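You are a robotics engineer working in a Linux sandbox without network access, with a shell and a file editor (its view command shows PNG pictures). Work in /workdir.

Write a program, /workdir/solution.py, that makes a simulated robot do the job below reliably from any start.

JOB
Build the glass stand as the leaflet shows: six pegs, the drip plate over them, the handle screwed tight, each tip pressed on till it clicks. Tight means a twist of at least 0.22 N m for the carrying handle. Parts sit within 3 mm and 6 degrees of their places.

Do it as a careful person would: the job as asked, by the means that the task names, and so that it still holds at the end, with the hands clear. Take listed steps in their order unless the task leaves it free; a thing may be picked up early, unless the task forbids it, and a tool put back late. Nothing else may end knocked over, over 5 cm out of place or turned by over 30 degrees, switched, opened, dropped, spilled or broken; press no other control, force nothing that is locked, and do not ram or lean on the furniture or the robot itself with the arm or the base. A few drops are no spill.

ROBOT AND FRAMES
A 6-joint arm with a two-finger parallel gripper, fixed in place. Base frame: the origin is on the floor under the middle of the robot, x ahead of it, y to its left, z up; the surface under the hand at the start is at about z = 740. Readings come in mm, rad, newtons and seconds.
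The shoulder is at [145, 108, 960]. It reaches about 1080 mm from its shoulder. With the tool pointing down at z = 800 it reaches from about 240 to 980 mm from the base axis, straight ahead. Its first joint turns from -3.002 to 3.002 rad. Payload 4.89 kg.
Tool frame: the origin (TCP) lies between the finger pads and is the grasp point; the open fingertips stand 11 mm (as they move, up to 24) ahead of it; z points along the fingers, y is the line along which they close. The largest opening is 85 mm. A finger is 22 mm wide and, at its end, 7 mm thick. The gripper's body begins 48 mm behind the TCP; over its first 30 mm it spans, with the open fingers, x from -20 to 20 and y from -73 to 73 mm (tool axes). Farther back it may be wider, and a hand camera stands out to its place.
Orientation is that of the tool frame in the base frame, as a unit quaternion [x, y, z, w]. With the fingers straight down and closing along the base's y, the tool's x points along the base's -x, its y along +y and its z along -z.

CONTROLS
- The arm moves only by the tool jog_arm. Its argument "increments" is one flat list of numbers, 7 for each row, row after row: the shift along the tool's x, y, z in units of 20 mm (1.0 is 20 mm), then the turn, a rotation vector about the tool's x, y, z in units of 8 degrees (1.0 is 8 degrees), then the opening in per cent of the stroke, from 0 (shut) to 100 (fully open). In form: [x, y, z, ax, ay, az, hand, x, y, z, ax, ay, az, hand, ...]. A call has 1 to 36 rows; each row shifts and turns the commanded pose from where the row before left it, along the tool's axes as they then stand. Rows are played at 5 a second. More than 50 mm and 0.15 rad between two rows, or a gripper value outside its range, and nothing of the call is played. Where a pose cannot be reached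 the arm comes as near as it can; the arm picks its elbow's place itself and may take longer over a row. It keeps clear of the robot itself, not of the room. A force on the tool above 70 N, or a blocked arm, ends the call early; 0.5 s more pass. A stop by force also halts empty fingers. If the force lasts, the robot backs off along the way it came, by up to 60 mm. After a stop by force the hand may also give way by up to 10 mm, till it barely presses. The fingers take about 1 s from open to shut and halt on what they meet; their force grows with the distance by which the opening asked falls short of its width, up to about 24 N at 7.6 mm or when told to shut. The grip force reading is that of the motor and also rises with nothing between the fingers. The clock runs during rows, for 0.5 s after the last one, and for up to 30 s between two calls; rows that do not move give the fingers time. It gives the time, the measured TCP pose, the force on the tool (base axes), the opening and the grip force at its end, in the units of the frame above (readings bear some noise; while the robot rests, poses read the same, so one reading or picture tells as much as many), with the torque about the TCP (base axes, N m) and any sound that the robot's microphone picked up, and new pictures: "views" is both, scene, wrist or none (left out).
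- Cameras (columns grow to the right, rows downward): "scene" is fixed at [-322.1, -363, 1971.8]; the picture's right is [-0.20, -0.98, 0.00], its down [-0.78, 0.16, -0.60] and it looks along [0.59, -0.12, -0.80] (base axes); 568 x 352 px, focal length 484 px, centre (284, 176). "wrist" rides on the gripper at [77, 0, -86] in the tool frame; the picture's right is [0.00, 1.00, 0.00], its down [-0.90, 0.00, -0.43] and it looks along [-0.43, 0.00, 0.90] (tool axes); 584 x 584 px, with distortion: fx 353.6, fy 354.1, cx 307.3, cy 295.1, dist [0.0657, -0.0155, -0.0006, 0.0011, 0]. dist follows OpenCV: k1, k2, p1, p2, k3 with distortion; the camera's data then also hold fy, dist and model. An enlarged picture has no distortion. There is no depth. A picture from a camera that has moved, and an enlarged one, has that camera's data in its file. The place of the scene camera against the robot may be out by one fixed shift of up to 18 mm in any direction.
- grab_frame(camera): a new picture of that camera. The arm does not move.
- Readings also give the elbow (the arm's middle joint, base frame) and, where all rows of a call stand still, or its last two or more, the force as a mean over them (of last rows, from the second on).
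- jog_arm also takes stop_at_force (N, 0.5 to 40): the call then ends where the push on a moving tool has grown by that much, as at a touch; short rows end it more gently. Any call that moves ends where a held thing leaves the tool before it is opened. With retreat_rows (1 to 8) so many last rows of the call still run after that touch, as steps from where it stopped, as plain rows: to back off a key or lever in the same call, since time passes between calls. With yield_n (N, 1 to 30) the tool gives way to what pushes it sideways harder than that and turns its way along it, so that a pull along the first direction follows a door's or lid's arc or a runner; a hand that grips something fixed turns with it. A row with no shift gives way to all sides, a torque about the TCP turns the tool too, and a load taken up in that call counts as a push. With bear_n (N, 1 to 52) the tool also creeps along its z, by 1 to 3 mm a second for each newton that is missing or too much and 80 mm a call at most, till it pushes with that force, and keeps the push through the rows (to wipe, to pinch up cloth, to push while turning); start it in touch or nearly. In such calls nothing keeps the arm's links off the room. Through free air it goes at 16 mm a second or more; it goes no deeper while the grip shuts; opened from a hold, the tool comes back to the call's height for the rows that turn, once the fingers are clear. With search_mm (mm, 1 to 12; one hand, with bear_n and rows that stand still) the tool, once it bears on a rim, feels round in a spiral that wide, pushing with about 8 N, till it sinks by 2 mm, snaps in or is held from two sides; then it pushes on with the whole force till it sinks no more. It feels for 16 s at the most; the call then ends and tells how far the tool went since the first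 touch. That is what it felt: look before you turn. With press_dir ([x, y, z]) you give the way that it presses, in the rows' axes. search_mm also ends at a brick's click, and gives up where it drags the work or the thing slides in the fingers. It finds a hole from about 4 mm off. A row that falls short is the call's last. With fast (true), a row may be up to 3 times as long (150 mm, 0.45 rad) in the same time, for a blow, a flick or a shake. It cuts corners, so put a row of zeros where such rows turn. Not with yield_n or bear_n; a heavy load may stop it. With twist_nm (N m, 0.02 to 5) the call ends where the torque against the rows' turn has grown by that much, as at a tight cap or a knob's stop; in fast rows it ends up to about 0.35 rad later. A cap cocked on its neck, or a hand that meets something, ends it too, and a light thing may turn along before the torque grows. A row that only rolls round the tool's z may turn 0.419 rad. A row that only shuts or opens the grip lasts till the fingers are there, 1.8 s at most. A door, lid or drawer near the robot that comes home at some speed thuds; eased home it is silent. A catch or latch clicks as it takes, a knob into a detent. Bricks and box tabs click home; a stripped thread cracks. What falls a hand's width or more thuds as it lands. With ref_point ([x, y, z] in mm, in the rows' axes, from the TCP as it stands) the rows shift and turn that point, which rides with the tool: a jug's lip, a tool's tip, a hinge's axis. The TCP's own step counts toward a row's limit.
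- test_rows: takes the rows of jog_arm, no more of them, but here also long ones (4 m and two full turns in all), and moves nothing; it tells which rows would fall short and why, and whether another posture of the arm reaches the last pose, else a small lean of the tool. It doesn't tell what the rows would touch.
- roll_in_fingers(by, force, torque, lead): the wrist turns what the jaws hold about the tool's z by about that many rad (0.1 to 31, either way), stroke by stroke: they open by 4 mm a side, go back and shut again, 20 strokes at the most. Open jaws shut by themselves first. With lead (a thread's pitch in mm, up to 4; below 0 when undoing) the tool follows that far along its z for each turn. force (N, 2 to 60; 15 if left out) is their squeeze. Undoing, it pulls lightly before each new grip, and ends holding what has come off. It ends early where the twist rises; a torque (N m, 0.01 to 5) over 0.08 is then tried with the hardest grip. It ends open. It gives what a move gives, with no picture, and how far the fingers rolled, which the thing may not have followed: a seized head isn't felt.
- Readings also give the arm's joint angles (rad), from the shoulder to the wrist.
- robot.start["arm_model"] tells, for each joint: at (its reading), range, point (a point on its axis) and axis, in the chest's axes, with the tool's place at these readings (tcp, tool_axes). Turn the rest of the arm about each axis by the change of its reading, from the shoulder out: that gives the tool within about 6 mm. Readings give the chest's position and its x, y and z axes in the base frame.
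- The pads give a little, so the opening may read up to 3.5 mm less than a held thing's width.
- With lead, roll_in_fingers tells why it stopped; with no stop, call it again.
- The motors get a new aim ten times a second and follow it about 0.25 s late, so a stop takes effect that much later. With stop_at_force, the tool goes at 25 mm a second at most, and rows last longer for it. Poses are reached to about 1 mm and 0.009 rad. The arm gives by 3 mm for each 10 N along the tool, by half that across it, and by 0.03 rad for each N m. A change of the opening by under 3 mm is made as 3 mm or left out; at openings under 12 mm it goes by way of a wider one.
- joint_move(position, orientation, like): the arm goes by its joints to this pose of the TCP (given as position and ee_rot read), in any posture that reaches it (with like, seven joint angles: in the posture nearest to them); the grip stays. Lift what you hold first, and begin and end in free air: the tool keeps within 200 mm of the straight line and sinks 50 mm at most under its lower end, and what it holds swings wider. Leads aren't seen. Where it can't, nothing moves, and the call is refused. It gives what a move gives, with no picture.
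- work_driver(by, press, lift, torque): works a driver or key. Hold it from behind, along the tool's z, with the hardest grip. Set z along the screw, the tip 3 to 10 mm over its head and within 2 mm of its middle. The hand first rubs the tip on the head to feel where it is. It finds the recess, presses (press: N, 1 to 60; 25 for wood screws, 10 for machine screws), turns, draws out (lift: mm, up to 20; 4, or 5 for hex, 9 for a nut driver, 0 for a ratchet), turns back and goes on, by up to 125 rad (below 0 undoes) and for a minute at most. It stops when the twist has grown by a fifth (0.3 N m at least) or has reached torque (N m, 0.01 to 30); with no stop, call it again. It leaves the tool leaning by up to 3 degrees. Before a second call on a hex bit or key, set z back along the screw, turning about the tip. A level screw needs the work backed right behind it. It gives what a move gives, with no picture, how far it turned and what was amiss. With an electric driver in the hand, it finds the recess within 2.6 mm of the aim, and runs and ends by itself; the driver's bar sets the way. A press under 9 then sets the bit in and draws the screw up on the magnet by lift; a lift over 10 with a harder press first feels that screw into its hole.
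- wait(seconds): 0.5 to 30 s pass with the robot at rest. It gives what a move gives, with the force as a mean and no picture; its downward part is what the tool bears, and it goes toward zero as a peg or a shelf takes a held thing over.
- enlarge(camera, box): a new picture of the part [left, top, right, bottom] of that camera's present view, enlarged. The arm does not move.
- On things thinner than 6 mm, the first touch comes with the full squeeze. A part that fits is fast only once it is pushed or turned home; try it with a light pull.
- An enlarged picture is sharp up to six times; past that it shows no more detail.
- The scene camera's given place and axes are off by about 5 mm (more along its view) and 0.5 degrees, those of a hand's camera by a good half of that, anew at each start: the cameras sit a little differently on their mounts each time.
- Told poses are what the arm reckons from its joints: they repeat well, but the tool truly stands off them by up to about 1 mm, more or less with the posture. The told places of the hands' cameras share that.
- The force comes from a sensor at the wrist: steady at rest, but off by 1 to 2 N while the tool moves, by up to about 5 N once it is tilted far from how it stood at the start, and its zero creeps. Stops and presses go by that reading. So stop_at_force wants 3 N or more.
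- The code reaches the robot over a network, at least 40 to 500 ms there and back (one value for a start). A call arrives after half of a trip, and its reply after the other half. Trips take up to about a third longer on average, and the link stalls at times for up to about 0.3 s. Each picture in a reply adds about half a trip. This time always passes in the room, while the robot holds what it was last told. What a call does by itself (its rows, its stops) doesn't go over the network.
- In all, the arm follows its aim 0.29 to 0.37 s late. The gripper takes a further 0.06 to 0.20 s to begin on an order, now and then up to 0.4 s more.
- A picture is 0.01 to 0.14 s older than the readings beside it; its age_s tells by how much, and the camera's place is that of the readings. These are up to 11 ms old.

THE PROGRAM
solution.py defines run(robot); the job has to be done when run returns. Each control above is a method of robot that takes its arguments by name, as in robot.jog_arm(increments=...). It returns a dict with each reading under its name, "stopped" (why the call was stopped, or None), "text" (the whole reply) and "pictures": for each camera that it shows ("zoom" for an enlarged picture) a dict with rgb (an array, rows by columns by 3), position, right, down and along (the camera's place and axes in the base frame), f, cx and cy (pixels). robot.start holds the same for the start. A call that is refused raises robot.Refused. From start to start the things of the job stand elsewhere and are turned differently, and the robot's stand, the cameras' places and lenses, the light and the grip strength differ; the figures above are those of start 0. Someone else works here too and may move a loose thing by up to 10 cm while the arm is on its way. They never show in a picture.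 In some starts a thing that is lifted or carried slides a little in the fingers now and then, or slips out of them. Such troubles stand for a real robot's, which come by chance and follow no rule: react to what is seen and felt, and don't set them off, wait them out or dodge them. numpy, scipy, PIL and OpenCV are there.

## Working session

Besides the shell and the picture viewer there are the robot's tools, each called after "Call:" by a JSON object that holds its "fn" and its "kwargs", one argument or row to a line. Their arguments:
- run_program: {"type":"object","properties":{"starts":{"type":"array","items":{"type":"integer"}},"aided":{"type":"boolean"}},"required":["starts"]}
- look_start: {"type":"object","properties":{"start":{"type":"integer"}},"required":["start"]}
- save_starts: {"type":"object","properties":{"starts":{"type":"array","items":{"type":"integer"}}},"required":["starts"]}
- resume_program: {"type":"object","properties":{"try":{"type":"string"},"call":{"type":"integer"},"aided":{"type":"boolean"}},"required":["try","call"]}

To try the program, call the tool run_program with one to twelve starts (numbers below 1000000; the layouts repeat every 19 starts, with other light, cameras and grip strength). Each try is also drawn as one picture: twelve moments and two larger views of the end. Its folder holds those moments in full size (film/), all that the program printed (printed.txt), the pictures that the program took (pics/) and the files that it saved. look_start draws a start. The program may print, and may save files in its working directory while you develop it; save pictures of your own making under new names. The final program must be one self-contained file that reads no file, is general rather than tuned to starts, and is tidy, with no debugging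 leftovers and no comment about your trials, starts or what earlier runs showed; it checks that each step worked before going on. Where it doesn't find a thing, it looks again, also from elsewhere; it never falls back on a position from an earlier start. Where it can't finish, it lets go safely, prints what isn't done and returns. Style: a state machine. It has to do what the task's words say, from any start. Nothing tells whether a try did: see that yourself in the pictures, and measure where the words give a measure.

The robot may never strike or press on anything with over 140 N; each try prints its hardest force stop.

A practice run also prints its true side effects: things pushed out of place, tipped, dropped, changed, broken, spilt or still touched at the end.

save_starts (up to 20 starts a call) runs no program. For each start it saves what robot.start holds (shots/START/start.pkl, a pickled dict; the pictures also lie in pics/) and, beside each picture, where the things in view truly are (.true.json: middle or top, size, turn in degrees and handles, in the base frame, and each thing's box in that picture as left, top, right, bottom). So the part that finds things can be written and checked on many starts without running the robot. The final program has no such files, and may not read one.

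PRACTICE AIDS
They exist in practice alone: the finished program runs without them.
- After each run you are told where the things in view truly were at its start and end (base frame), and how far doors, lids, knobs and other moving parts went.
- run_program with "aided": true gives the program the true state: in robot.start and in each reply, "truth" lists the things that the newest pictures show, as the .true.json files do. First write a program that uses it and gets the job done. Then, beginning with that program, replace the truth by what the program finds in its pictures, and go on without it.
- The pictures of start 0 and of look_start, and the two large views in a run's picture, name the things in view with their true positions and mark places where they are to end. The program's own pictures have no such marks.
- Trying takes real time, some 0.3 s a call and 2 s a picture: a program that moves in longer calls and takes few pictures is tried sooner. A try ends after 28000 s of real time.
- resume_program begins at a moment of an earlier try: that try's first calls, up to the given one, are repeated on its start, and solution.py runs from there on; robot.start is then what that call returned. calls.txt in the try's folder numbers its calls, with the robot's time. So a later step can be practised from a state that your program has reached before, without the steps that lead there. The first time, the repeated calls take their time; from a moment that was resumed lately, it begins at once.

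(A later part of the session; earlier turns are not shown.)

Call:
{"fn": "run_program", "kwargs": {
  "starts": [240,241,242,243,244,245,246,247,248,249,250,251]
}}

```text
start 240: the program ran to its end; ended at 777 s after 380 calls; force stops 0; side effects: none; picture: runs/034_start240/film.png
truly, at the start (base frame, mm): chrome peg middle [363.0, -554.0, 813.0], turned -135.0 degrees; chrome peg middle [328.0, -589.0, 813.0], turned -135.0 degrees; chrome peg middle [292.0, -624.0, 813.0], turned -135.0 degrees; chrome peg middle [398.0, -589.0, 813.0], turned -135.0 degrees; chrome peg middle [363.0, -624.0, 813.0], turned -135.0 degrees; chrome peg middle [328.0, -660.0, 813.0], turned -135.0 degrees; drip plate middle [653.0, -159.0, 752.0], turned -147.0 degrees; carrying handle middle [278.0, -466.0, 758.0], turned 80.0 degrees; peg tip middle [443.0, -710.0, 750.0], turned -45.0 degrees; peg tip middle [371.0, -247.0, 750.0], turned -177.0 degrees; peg tip middle [211.0, -549.0, 750.0], turned 38.0 degrees; peg tip middle [151.0, -515.0, 750.0], turned -85.0 degrees; peg tip middle [168.0, -401.0, 750.0], turned 146.0 degrees; peg tip middle [324.0, -325.0, 750.0], turned 84.0 degrees; glass stand base middle [494.0, -394.0, 771.0], turned -135.0 degrees
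truly, at the end (base frame, mm): chrome peg middle [557.0, -331.0, 813.0], turned -134.0 degrees; chrome peg middle [580.0, -418.0, 813.0], turned -135.0 degrees; chrome peg middle [517.0, -481.0, 813.0], turned -135.0 degrees; chrome peg middle [470.0, -307.0, 813.0], turned -135.0 degrees; chrome peg middle [407.0, -371.0, 813.0], turned -135.0 degrees; chrome peg middle [430.0, -458.0, 813.0], turned -135.0 degrees; drip plate middle [494.0, -394.0, 778.0], turned -135.0 degrees; carrying handle middle [494.0, -394.0, 865.0], turned -164.0 degrees; peg tip middle [557.0, -331.0, 878.0], turned 61.0 degrees; peg tip middle [517.0, -481.0, 878.0], turned 124.0 degrees; peg tip middle [430.0, -458.0, 878.0], turned -142.0 degrees; peg tip middle [407.0, -371.0, 878.0], turned -70.0 degrees; peg tip middle [470.0, -307.0, 878.0], turned 72.0 degrees; peg tip middle [580.0, -418.0, 878.0], turned 54.0 degrees
The handle is screwed down with 0.49 N m.
The glass stand is built.

start 241: the program ran to its end; ended at 774 s after 360 calls; force stops 0; side effects: none; picture: runs/034_start241/film.png
truly, at the start (base frame, mm): chrome peg middle [363.0, -554.0, 813.0], turned -135.0 degrees; chrome peg middle [328.0, -589.0, 813.0], turned -135.0 degrees; chrome peg middle [292.0, -624.0, 813.0], turned -135.0 degrees; chrome peg middle [398.0, -589.0, 813.0], turned -135.0 degrees; chrome peg middle [363.0, -624.0, 813.0], turned -135.0 degrees; chrome peg middle [328.0, -660.0, 813.0], turned -135.0 degrees; drip plate middle [716.0, -102.0, 752.0], turned -179.0 degrees; carrying handle middle [563.0, -238.0, 815.0], turned -143.0 degrees; peg tip middle [450.0, -180.0, 750.0], turned -21.0 degrees; peg tip middle [217.0, -670.0, 750.0], turned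 -156.0 degrees; peg tip middle [325.0, -262.0, 750.0], turned 48.0 degrees; peg tip middle [155.0, -527.0, 750.0], turned 61.0 degrees; peg tip middle [292.0, -417.0, 750.0], turned 125.0 degrees; peg tip middle [161.0, -593.0, 750.0], turned -128.0 degrees; glass stand base middle [494.0, -394.0, 771.0], turned -135.0 degrees
truly, at the end (base frame, mm): chrome peg middle [557.0, -331.0, 813.0], turned -135.0 degrees; chrome peg middle [580.0, -418.0, 813.0], turned -135.0 degrees; chrome peg middle [517.0, -481.0, 813.0], turned -135.0 degrees; chrome peg middle [470.0, -307.0, 813.0], turned -135.0 degrees; chrome peg middle [407.0, -371.0, 813.0], turned -135.0 degrees; chrome peg middle [430.0, -458.0, 813.0], turned -134.0 degrees; drip plate middle [493.0, -394.0, 778.0], turned 165.0 degrees; carrying handle middle [494.0, -394.0, 865.0], turned -143.0 degrees; peg tip middle [557.0, -331.0, 878.0], turned 100.0 degrees; peg tip middle [407.0, -371.0, 878.0], turned -140.0 degrees; peg tip middle [517.0, -481.0, 878.0], turned -12.0 degrees; peg tip middle [430.0, -458.0, 878.0], turned -118.0 degrees; peg tip middle [580.0, -418.0, 878.0], turned 95.0 degrees; peg tip middle [470.0, -307.0, 878.0], turned 159.0 degrees
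The handle is screwed down with 0.50 N m.
The glass stand is built.

start 242: the program ran to its end; ended at 838 s after 373 calls; force stops 0; side effects: none; picture: runs/034_start242/film.png
truly, at the start (base frame, mm): chrome peg middle [434.0, -553.0, 813.0], turned -135.0 degrees; chrome peg middle [398.0, -589.0, 813.0], turned -135.0 degrees; chrome peg middle [363.0, -624.0, 813.0], turned -135.0 degrees; chrome peg middle [469.0, -589.0, 813.0], turned -135.0 degrees; chrome peg middle [434.0, -624.0, 813.0], turned -135.0 degrees; chrome peg middle [398.0, -660.0, 813.0], turned -135.0 degrees; drip plate middle [783.0, -129.0, 752.0], turned -50.0 degrees; carrying handle middle [696.0, -282.0, 758.0], turned 107.0 degrees; peg tip middle [233.0, -513.0, 750.0], turned 150.0 degrees; peg tip middle [317.0, -471.0, 750.0], turned 40.0 degrees; peg tip middle [303.0, -364.0, 750.0], turned -167.0 degrees; peg tip middle [548.0, -595.0, 750.0], turned 168.0 degrees; peg tip middle [394.0, -276.0, 750.0], turned 105.0 degrees; peg tip middle [282.0, -418.0, 750.0], turned -72.0 degrees; glass stand base middle [564.0, -394.0, 771.0], turned -135.0 degrees
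truly, at the end (base frame, mm): chrome peg middle [628.0, -331.0, 813.0], turned -136.0 degrees; chrome peg middle [651.0, -418.0, 813.0], turned -135.0 degrees; chrome peg middle [587.0, -482.0, 813.0], turned -135.0 degrees; chrome peg middle [541.0, -307.0, 813.0], turned -135.0 degrees; chrome peg middle [477.0, -371.0, 813.0], turned -134.0 degrees; chrome peg middle [501.0, -458.0, 813.0], turned -135.0 degrees; drip plate middle [564.0, -394.0, 778.0], turned -75.0 degrees; carrying handle middle [564.0, -394.0, 865.0], turned -166.0 degrees; peg tip middle [477.0, -371.0, 878.0], turned 165.0 degrees; peg tip middle [628.0, -331.0, 878.0], turned 159.0 degrees; peg tip middle [501.0, -458.0, 878.0], turned 20.0 degrees; peg tip middle [651.0, -418.0, 878.0], turned 139.0 degrees; peg tip middle [587.0, -482.0, 878.0], turned 44.0 degrees; peg tip middle [541.0, -307.0, 878.0], turned -146.0 degrees
The handle is screwed down with 0.46 N m.
The glass stand is built.

start 243: the program ran to its end; ended at 736 s after 362 calls; force stops 0; side effects: none; picture: runs/034_start243/film.png
truly, at the start (base frame, mm): chrome peg middle [433.0, -624.0, 813.0], turned -135.0 degrees; chrome peg middle [398.0, -660.0, 813.0], turned -135.0 degrees; chrome peg middle [363.0, -695.0, 813.0], turned -135.0 degrees; chrome peg middle [469.0, -660.0, 813.0], turned -135.0 degrees; chrome peg middle [433.0, -695.0, 813.0], turned -135.0 degrees; chrome peg middle [398.0, -730.0, 813.0], turned -135.0 degrees; drip plate middle [775.0, -157.0, 752.0], turned 126.0 degrees; carrying handle middle [515.0, -266.0, 758.0], turned 87.0 degrees; peg tip middle [218.0, -656.0, 750.0], turned -126.0 degrees; peg tip middle [345.0, -417.0, 750.0], turned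 -156.0 degrees; peg tip middle [262.0, -554.0, 750.0], turned -144.0 degrees; peg tip middle [607.0, -640.0, 750.0], turned -14.0 degrees; peg tip middle [501.0, -729.0, 750.0], turned -173.0 degrees; peg tip middle [278.0, -674.0, 750.0], turned 45.0 degrees
truly, at the end (base frame, mm): chrome peg middle [628.0, -402.0, 813.0], turned -134.0 degrees; chrome peg middle [651.0, -489.0, 813.0], turned -135.0 degrees; chrome peg middle [587.0, -552.0, 813.0], turned -135.0 degrees; chrome peg middle [541.0, -379.0, 813.0], turned -135.0 degrees; chrome peg middle [477.0, -442.0, 813.0], turned -135.0 degrees; chrome peg middle [500.0, -529.0, 813.0], turned -135.0 degrees; drip plate middle [564.0, -465.0, 778.0], turned 105.0 degrees; carrying handle middle [564.0, -465.0, 865.0], turned -179.0 degrees; peg tip middle [477.0, -442.0, 878.0], turned -112.0 degrees; peg tip middle [587.0, -552.0, 878.0], turned 143.0 degrees; peg tip middle [500.0, -529.0, 878.0], turned 35.0 degrees; peg tip middle [651.0, -489.0, 878.0], turned -43.0 degrees; peg tip middle [628.0, -402.0, 878.0], turned -54.0 degrees; peg tip middle [541.0, -379.0, 878.0], turned -30.0 degrees
The handle is screwed down with 0.56 N m.
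The glass stand is built.

start 244: the program ran to its end; ended at 731 s after 381 calls; force stops 0; side effects: none; picture: runs/034_start244/film.png
truly, at the start (base frame, mm): chrome peg middle [434.0, -553.0, 813.0], turned -135.0 degrees; chrome peg middle [398.0, -589.0, 813.0], turned -135.0 degrees; chrome peg middle [363.0, -624.0, 813.0], turned -135.0 degrees; chrome peg middle [469.0, -589.0, 813.0], turned -135.0 degrees; chrome peg middle [434.0, -624.0, 813.0], turned -135.0 degrees; chrome peg middle [398.0, -660.0, 813.0], turned -135.0 degrees; drip plate middle [745.0, -101.0, 752.0], turned 148.0 degrees; carrying handle middle [459.0, -207.0, 758.0], turned 86.0 degrees; peg tip middle [420.0, -725.0, 750.0], turned -106.0 degrees; peg tip middle [228.0, -447.0, 750.0], turned -14.0 degrees; peg tip middle [689.0, -511.0, 750.0], turned -92.0 degrees; peg tip middle [368.0, -397.0, 750.0], turned -64.0 degrees; peg tip middle [428.0, -492.0, 750.0], turned -33.0 degrees; peg tip middle [492.0, -702.0, 750.0], turned -170.0 degrees
truly, at the end (base frame, mm): chrome peg middle [627.0, -330.0, 813.0], turned -135.0 degrees; chrome peg middle [651.0, -417.0, 813.0], turned -135.0 degrees; chrome peg middle [587.0, -481.0, 813.0], turned -135.0 degrees; chrome peg middle [541.0, -308.0, 813.0], turned -135.0 degrees; chrome peg middle [477.0, -371.0, 813.0], turned -136.0 degrees; chrome peg middle [500.0, -458.0, 813.0], turned -142.0 degrees; drip plate middle [564.0, -394.0, 778.0], turned 165.0 degrees; carrying handle middle [564.0, -394.0, 865.0], turned -159.0 degrees; peg tip middle [477.0, -371.0, 878.0], turned -80.0 degrees; peg tip middle [541.0, -308.0, 878.0], turned -89.0 degrees; peg tip middle [587.0,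 -481.0, 878.0], turned 178.0 degrees; peg tip middle [627.0, -330.0, 878.0], turned 60.0 degrees; peg tip middle [651.0, -417.0, 878.0], turned -123.0 degrees; peg tip middle [500.0, -458.0, 878.0], turned 11.0 degrees
The handle is screwed down with 0.46 N m.
The glass stand is built.

start 245: the program ran to its end; ended at 749 s after 377 calls; force stops 0; side effects: none; picture: runs/034_start245/film.png
truly, at the start (base frame, mm): chrome peg middle [469.0, -589.0, 813.0], turned -135.0 degrees; chrome peg middle [433.0, -624.0, 813.0], turned -135.0 degrees; chrome peg middle [398.0, -660.0, 813.0], turned -135.0 degrees; chrome peg middle [504.0, -624.0, 813.0], turned -135.0 degrees; chrome peg middle [469.0, -660.0, 813.0], turned -135.0 degrees; chrome peg middle [433.0, -695.0, 813.0], turned -135.0 degrees; drip plate middle [870.0, -203.0, 752.0], turned -128.0 degrees; carrying handle middle [392.0, -332.0, 758.0], turned 23.0 degrees; peg tip middle [217.0, -643.0, 750.0], turned -92.0 degrees; peg tip middle [447.0, -493.0, 750.0], turned 57.0 degrees; peg tip middle [589.0, -652.0, 750.0], turned 38.0 degrees; peg tip middle [621.0, -245.0, 750.0], turned 0.0 degrees; peg tip middle [322.0, -556.0, 750.0], turned 69.0 degrees; peg tip middle [250.0, -480.0, 750.0], turned -25.0 degrees; glass stand base middle [600.0, -430.0, 771.0], turned -135.0 degrees
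truly, at the end (base frame, mm): chrome peg middle [663.0, -366.0, 813.0], turned -135.0 degrees; chrome peg middle [686.0, -453.0, 813.0], turned -135.0 degrees; chrome peg middle [623.0, -517.0, 813.0], turned -135.0 degrees; chrome peg middle [576.0, -343.0, 813.0], turned -135.0 degrees; chrome peg middle [512.0, -406.0, 813.0], turned -135.0 degrees; chrome peg middle [535.0, -493.0, 813.0], turned -135.0 degrees; drip plate middle [599.0, -430.0, 778.0], turned -135.0 degrees; carrying handle middle [599.0, -430.0, 865.0], turned 73.0 degrees; peg tip middle [512.0, -406.0, 878.0], turned -77.0 degrees; peg tip middle [686.0, -453.0, 878.0], turned 27.0 degrees; peg tip middle [663.0, -366.0, 878.0], turned 157.0 degrees; peg tip middle [623.0, -517.0, 878.0], turned -59.0 degrees; peg tip middle [535.0, -493.0, 878.0], turned -111.0 degrees; peg tip middle [576.0, -343.0, 878.0], turned -99.0 degrees
The handle is screwed down with 0.49 N m.
The glass stand is built.

start 246: the program ran to its end; ended at 844 s after 410 calls; force stops 0; side effects: none; picture: runs/034_start246/film.png
truly, at the start (base frame, mm): chrome peg middle [328.0, -589.0, 813.0], turned -135.0 degrees; chrome peg middle [292.0, -624.0, 813.0], turned -135.0 degrees; chrome peg middle [257.0, -660.0, 813.0], turned -135.0 degrees; chrome peg middle [363.0, -624.0, 813.0], turned -135.0 degrees; chrome peg middle [328.0, -660.0, 813.0], turned -135.0 degrees; chrome peg middle [292.0, -695.0, 813.0], turned -135.0 degrees; drip plate middle [722.0, -214.0, 752.0], turned 57.0 degrees; carrying handle middle [550.0, -152.0, 758.0], turned 48.0 degrees; peg tip middle [423.0, -252.0, 750.0], turned 146.0 degrees; peg tip middle [401.0, -777.0, 750.0], turned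 -78.0 degrees; peg tip middle [431.0, -734.0, 750.0], turned -12.0 degrees; peg tip middle [165.0, -741.0, 750.0], turned -100.0 degrees; peg tip middle [69.0, -522.0, 750.0], turned -30.0 degrees; peg tip middle [151.0, -659.0, 750.0], turned 14.0 degrees; glass stand base middle [458.0, -430.0, 771.0], turned -135.0 degrees; leaflet middle [686.0, -630.0, 873.0], turned -129.0 degrees
truly, at the end (base frame, mm): chrome peg middle [522.0, -366.0, 813.0], turned -135.0 degrees; chrome peg middle [546.0, -453.0, 813.0], turned -134.0 degrees; chrome peg middle [482.0, -516.0, 813.0], turned -135.0 degrees; chrome peg middle [435.0, -343.0, 813.0], turned -135.0 degrees; chrome peg middle [372.0, -406.0, 813.0], turned -125.0 degrees; chrome peg middle [395.0, -493.0, 813.0], turned -135.0 degrees; drip plate middle [459.0, -429.0, 778.0], turned 45.0 degrees; carrying handle middle [458.0, -430.0, 865.0], turned 177.0 degrees; peg tip middle [546.0, -453.0, 878.0], turned 116.0 degrees; peg tip middle [522.0, -366.0, 878.0], turned 42.0 degrees; peg tip middle [482.0, -516.0, 878.0], turned -99.0 degrees; peg tip middle [372.0, -406.0, 878.0], turned -71.0 degrees; peg tip middle [435.0, -343.0, 878.0], turned -117.0 degrees; peg tip middle [395.0, -493.0, 878.0], turned -166.0 degrees
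The handle is screwed down with 0.48 N m.
The glass stand is built.

start 247: the program ran to its end; ended at 751 s after 378 calls; force stops 0; side effects: none; picture: runs/034_start247/film.png
truly, at the start (base frame, mm): chrome peg middle [363.0, -624.0, 813.0], turned -135.0 degrees; chrome peg middle [327.0, -660.0, 813.0], turned -135.0 degrees; chrome peg middle [292.0, -695.0, 813.0], turned -135.0 degrees; chrome peg middle [398.0, -660.0, 813.0], turned -135.0 degrees; chrome peg middle [363.0, -695.0, 813.0], turned -135.0 degrees; chrome peg middle [327.0, -730.0, 813.0], turned -135.0 degrees; drip plate middle [831.0, -278.0, 752.0], turned -35.0 degrees; carrying handle middle [649.0, -359.0, 758.0], turned -30.0 degrees; peg tip middle [273.0, -464.0, 750.0], turned -64.0 degrees; peg tip middle [247.0, -573.0, 750.0], turned 100.0 degrees; peg tip middle [372.0, -560.0, 750.0], turned 111.0 degrees; peg tip middle [393.0, -345.0, 750.0], turned -33.0 degrees; peg tip middle [316.0, -806.0, 750.0], turned -97.0 degrees; peg tip middle [213.0, -475.0, 750.0], turned -151.0 degrees
truly, at the end (base frame, mm): chrome peg middle [557.0, -402.0, 813.0], turned -135.0 degrees; chrome peg middle [580.0, -489.0, 813.0], turned -135.0 degrees; chrome peg middle [516.0, -552.0, 813.0], turned -136.0 degrees; chrome peg middle [470.0, -378.0, 813.0], turned -135.0 degrees; chrome peg middle [406.0, -442.0, 813.0], turned -135.0 degrees; chrome peg middle [429.0, -529.0, 813.0], turned -135.0 degrees; drip plate middle [492.0, -466.0, 778.0], turned -15.0 degrees; carrying handle middle [493.0, -465.0, 865.0], turned 86.0 degrees; peg tip middle [557.0, -402.0, 878.0], turned 58.0 degrees; peg tip middle [429.0, -529.0, 878.0], turned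 -80.0 degrees; peg tip middle [580.0, -489.0, 878.0], turned 50.0 degrees; peg tip middle [516.0, -552.0, 878.0], turned -93.0 degrees; peg tip middle [406.0, -442.0, 878.0], turned -51.0 degrees; peg tip middle [470.0, -378.0, 878.0], turned 115.0 degrees
The handle is screwed down with 0.46 N m.
The glass stand is built.

start 248: the program ran to its end; ended at 912 s after 388 calls; force stops 0; side effects: none; picture: runs/034_start248/film.png
truly, at the start (base frame, mm): chrome peg middle [398.0, -589.0, 813.0], turned -135.0 degrees; chrome peg middle [363.0, -624.0, 813.0], turned -135.0 degrees; chrome peg middle [328.0, -660.0, 813.0], turned -135.0 degrees; chrome peg middle [434.0, -624.0, 813.0], turned -135.0 degrees; chrome peg middle [398.0, -660.0, 813.0], turned -135.0 degrees; chrome peg middle [363.0, -695.0, 813.0], turned -135.0 degrees; drip plate middle [744.0, -128.0, 752.0], turned -173.0 degrees; carrying handle middle [319.0, -473.0, 758.0], turned 172.0 degrees; peg tip middle [434.0, -810.0, 750.0], turned 89.0 degrees; peg tip middle [578.0, -224.0, 750.0], turned 43.0 degrees; peg tip middle [501.0, -606.0, 750.0], turned -137.0 degrees; peg tip middle [214.0, -505.0, 750.0], turned 112.0 degrees; peg tip middle [154.0, -523.0, 750.0], turned 124.0 degrees; peg tip middle [501.0, -711.0, 750.0], turned -30.0 degrees; glass stand base middle [529.0, -430.0, 771.0], turned -135.0 degrees
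truly, at the end (base frame, mm): chrome peg middle [593.0, -366.0, 813.0], turned -135.0 degrees; chrome peg middle [616.0, -453.0, 813.0], turned -135.0 degrees; chrome peg middle [553.0, -517.0, 813.0], turned -135.0 degrees; chrome peg middle [506.0, -343.0, 813.0], turned -135.0 degrees; chrome peg middle [442.0, -406.0, 813.0], turned -135.0 degrees; chrome peg middle [466.0, -493.0, 813.0], turned -142.0 degrees; drip plate middle [530.0, -429.0, 778.0], turned 165.0 degrees; carrying handle middle [529.0, -430.0, 865.0], turned -157.0 degrees; peg tip middle [442.0, -406.0, 878.0], turned 104.0 degrees; peg tip middle [553.0, -517.0, 878.0], turned -16.0 degrees; peg tip middle [616.0, -453.0, 878.0], turned -170.0 degrees; peg tip middle [466.0, -493.0, 878.0], turned -68.0 degrees; peg tip middle [506.0, -343.0, 878.0], turned 48.0 degrees; peg tip middle [593.0, -366.0, 878.0], turned 119.0 degrees
The handle is screwed down with 0.42 N m.
The glass stand is built.

start 249: the program ran to its end; ended at 757 s after 375 calls; force stops 0; side effects: none; picture: runs/034_start249/film.png
truly, at the start (base frame, mm): chrome peg middle [434.0, -624.0, 813.0], turned -135.0 degrees; chrome peg middle [398.0, -660.0, 813.0], turned -135.0 degrees; chrome peg middle [363.0, -695.0, 813.0], turned -135.0 degrees; chrome peg middle [469.0, -660.0, 813.0], turned -135.0 degrees; chrome peg middle [434.0, -695.0, 813.0], turned -135.0 degrees; chrome peg middle [398.0, -730.0, 813.0], turned -135.0 degrees; drip plate middle [748.0, -276.0, 752.0], turned 139.0 degrees; carrying handle middle [457.0, -274.0, 752.0], turned -133.0 degrees; peg tip middle [425.0, -350.0, 750.0], turned -82.0 degrees; peg tip middle [296.0, -515.0, 750.0], turned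 -138.0 degrees; peg tip middle [302.0, -575.0, 750.0], turned 94.0 degrees; peg tip middle [353.0, -530.0, 750.0], turned 85.0 degrees; peg tip middle [424.0, -546.0, 750.0], turned -119.0 degrees; peg tip middle [265.0, -658.0, 750.0], turned -173.0 degrees
truly, at the end (base frame, mm): chrome peg middle [628.0, -401.0, 813.0], turned -135.0 degrees; chrome peg middle [651.0, -488.0, 813.0], turned -135.0 degrees; chrome peg middle [587.0, -552.0, 813.0], turned -135.0 degrees; chrome peg middle [541.0, -378.0, 813.0], turned -135.0 degrees; chrome peg middle [477.0, -442.0, 813.0], turned -135.0 degrees; chrome peg middle [500.0, -529.0, 813.0], turned -135.0 degrees; drip plate middle [564.0, -464.0, 778.0], turned 165.0 degrees; carrying handle middle [564.0, -465.0, 865.0], turned -149.0 degrees; peg tip middle [587.0, -552.0, 878.0], turned -142.0 degrees; peg tip middle [500.0, -529.0, 878.0], turned 42.0 degrees; peg tip middle [541.0, -378.0, 878.0], turned 20.0 degrees; peg tip middle [628.0, -401.0, 878.0], turned -169.0 degrees; peg tip middle [651.0, -488.0, 878.0], turned 165.0 degrees; peg tip middle [477.0, -442.0, 878.0], turned -158.0 degrees
The handle is screwed down with 0.51 N m.
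The glass stand is built.

start 250: the program ran to its end; ended at 820 s after 448 calls; force stops 0; side effects: none; picture: runs/034_start250/film.png
truly, at the start (base frame, mm): chrome peg middle [434.0, -624.0, 813.0], turned -135.0 degrees; chrome peg middle [398.0, -660.0, 813.0], turned -135.0 degrees; chrome peg middle [363.0, -695.0, 813.0], turned -135.0 degrees; chrome peg middle [469.0, -660.0, 813.0], turned -135.0 degrees; chrome peg middle [434.0, -695.0, 813.0], turned -135.0 degrees; chrome peg middle [398.0, -730.0, 813.0], turned -135.0 degrees; drip plate middle [862.0, -249.0, 752.0], turned 86.0 degrees; carrying handle middle [737.0, -409.0, 758.0], turned 131.0 degrees; peg tip middle [591.0, -654.0, 750.0], turned 40.0 degrees; peg tip middle [392.0, -564.0, 750.0], turned 102.0 degrees; peg tip middle [540.0, -287.0, 750.0], turned 163.0 degrees; peg tip middle [272.0, -748.0, 750.0], turned -75.0 degrees; peg tip middle [329.0, -617.0, 750.0], turned 19.0 degrees; peg tip middle [293.0, -455.0, 750.0], turned -116.0 degrees
truly, at the end (base frame, mm): chrome peg middle [628.0, -401.0, 813.0], turned -135.0 degrees; chrome peg middle [651.0, -488.0, 813.0], turned -134.0 degrees; chrome peg middle [587.0, -552.0, 813.0], turned -135.0 degrees; chrome peg middle [541.0, -378.0, 813.0], turned -134.0 degrees; chrome peg middle [477.0, -442.0, 813.0], turned -135.0 degrees; chrome peg middle [500.0, -529.0, 813.0], turned -135.0 degrees; drip plate middle [564.0, -465.0, 778.0], turned 105.0 degrees; carrying handle middle [564.0, -465.0, 865.0], turned -164.0 degrees; peg tip middle [587.0, -552.0, 878.0], turned -20.0 degrees; peg tip middle [628.0, -401.0, 878.0], turned -157.0 degrees; peg tip middle [651.0, -488.0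, 878.0], turned 133.0 degrees; peg tip middle [477.0, -442.0, 878.0], turned -60.0 degrees; peg tip middle [541.0, -378.0, 878.0], turned -52.0 degrees; peg tip middle [500.0, -529.0, 878.0], turned 64.0 degrees; glass stand base middle [564.0, -465.0, 771.0], turned -135.0 degrees; leaflet middle [736.0, -726.0, 873.0], turned -137.0 degrees
fetch: the peg is no longer where it was seen
fetch: the fingers closed to 0.0 mm on the drip plate
The handle is screwed down with 0.46 N m.
The glass stand is built.

start 251: the program ran to its end; ended at 804 s after 387 calls; force stops 0; side effects: none; picture: runs/034_start251/film.png
truly, at the start (base frame, mm): chrome peg middle [398.0, -660.0, 813.0], turned -135.0 degrees; chrome peg middle [363.0, -695.0, 813.0], turned -135.0 degrees; chrome peg middle [327.0, -730.0, 813.0], turned -135.0 degrees; chrome peg middle [433.0, -695.0, 813.0], turned -135.0 degrees; chrome peg middle [398.0, -730.0, 813.0], turned -135.0 degrees; chrome peg middle [363.0, -766.0, 813.0], turned -135.0 degrees; drip plate middle [728.0, -286.0, 752.0], turned 96.0 degrees; carrying handle middle [344.0, -419.0, 758.0], turned -169.0 degrees; peg tip middle [230.0, -676.0, 750.0], turned -163.0 degrees; peg tip middle [328.0, -510.0, 750.0], turned 115.0 degrees; peg tip middle [563.0, -667.0, 750.0], turned 7.0 degrees; peg tip middle [227.0, -569.0, 750.0], turned -17.0 degrees; peg tip middle [312.0, -644.0, 750.0], turned -101.0 degrees; peg tip middle [394.0, -869.0, 750.0], turned -146.0 degrees; glass stand base middle [529.0, -501.0, 771.0], turned -135.0 degrees
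truly, at the end (base frame, mm): chrome peg middle [593.0, -437.0, 813.0], turned -135.0 degrees; chrome peg middle [616.0, -524.0, 813.0], turned -135.0 degrees; chrome peg middle [552.0, -588.0, 813.0], turned -135.0 degrees; chrome peg middle [505.0, -414.0, 813.0], turned -135.0 degrees; chrome peg middle [442.0, -477.0, 813.0], turned -135.0 degrees; chrome peg middle [465.0, -564.0, 813.0], turned -135.0 degrees; drip plate middle [529.0, -500.0, 778.0], turned 105.0 degrees; carrying handle middle [529.0, -501.0, 865.0], turned -178.0 degrees; peg tip middle [505.0, -414.0, 878.0], turned 122.0 degrees; peg tip middle [552.0, -588.0, 878.0], turned 55.0 degrees; peg tip middle [616.0, -524.0, 878.0], turned -53.0 degrees; peg tip middle [465.0, -564.0, 878.0], turned 162.0 degrees; peg tip middle [593.0, -437.0, 878.0], turned 20.0 degrees; peg tip middle [442.0, -477.0, 878.0], turned -130.0 degrees
The handle is screwed down with 0.50 N m.
The glass stand is built.
```

```bash
cd /workdir; python3 - <<'EOF'
import glob,os,cv2,json,numpy as np
d='/workdir/runs/034_start250'
fs=sorted(glob.glob(d+'/pics/*wrist.png'),key=lambda f:int(os.path.basename(f).split('_')[0]))
print(len(fs))
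ims=[]
for f in fs[7:42]:
    im=cv2.resize(cv2.imread(f),(210,210),interpolation=cv2.INTER_AREA); cv2.putText(im,os.path.basename(f)[:3],(3,16),0,0.55,(255,255,255),2); ims.append(im)
cv2.imwrite('/tmp/a.png',np.vstack([np.hstack(ims[i:i+7]) for i in range(0,35,7)]))
EOF
```

```text
68
```

View /tmp/a.png

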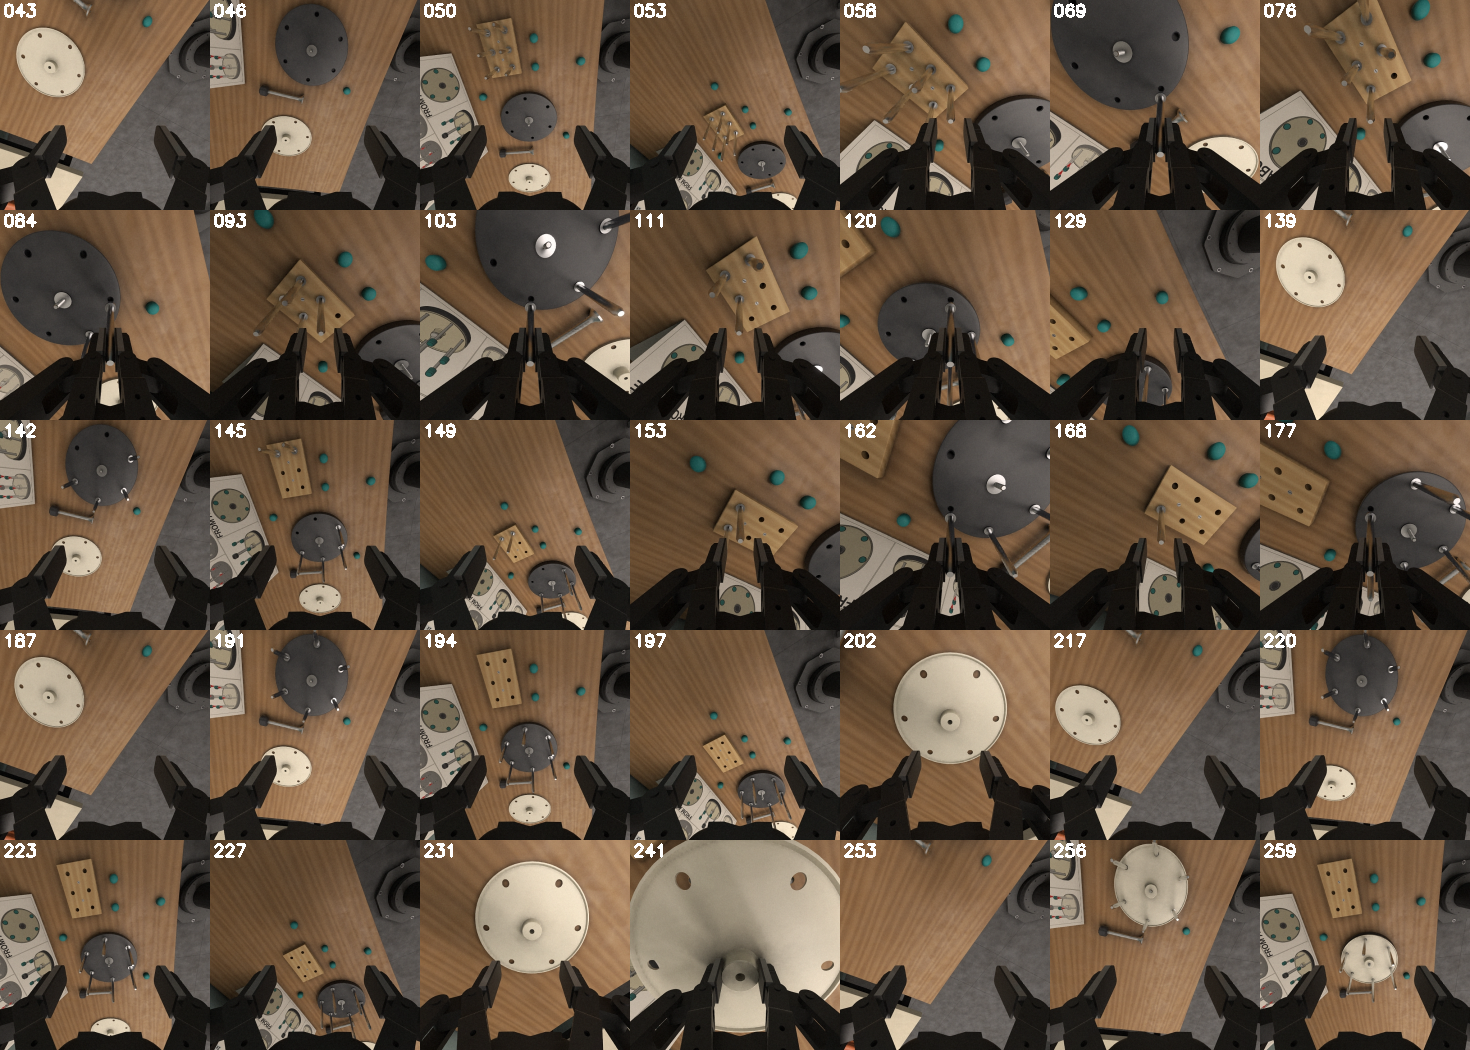

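```bash
cd /workdir; python3 - <<'EOF'
import glob,os,cv2,json,numpy as np
d='/workdir/runs/033_start234'
fs=sorted(glob.glob(d+'/pics/*wrist.png'),key=lambda f:int(os.path.basename(f).split('_')[0]))
ims=[]
for f in fs[-27:-6]:
    im=cv2.resize(cv2.imread(f),(200,200),interpolation=cv2.INTER_AREA); cv2.putText(im,os.path.basename(f)[:3],(3,16),0,0.55,(255,255,255),2); ims.append(im)
cv2.imwrite('/tmp/a.png',np.vstack([np.hstack(ims[i:i+7]) for i in range(0,21,7)]))
EOF
```

```text
(no output)
```

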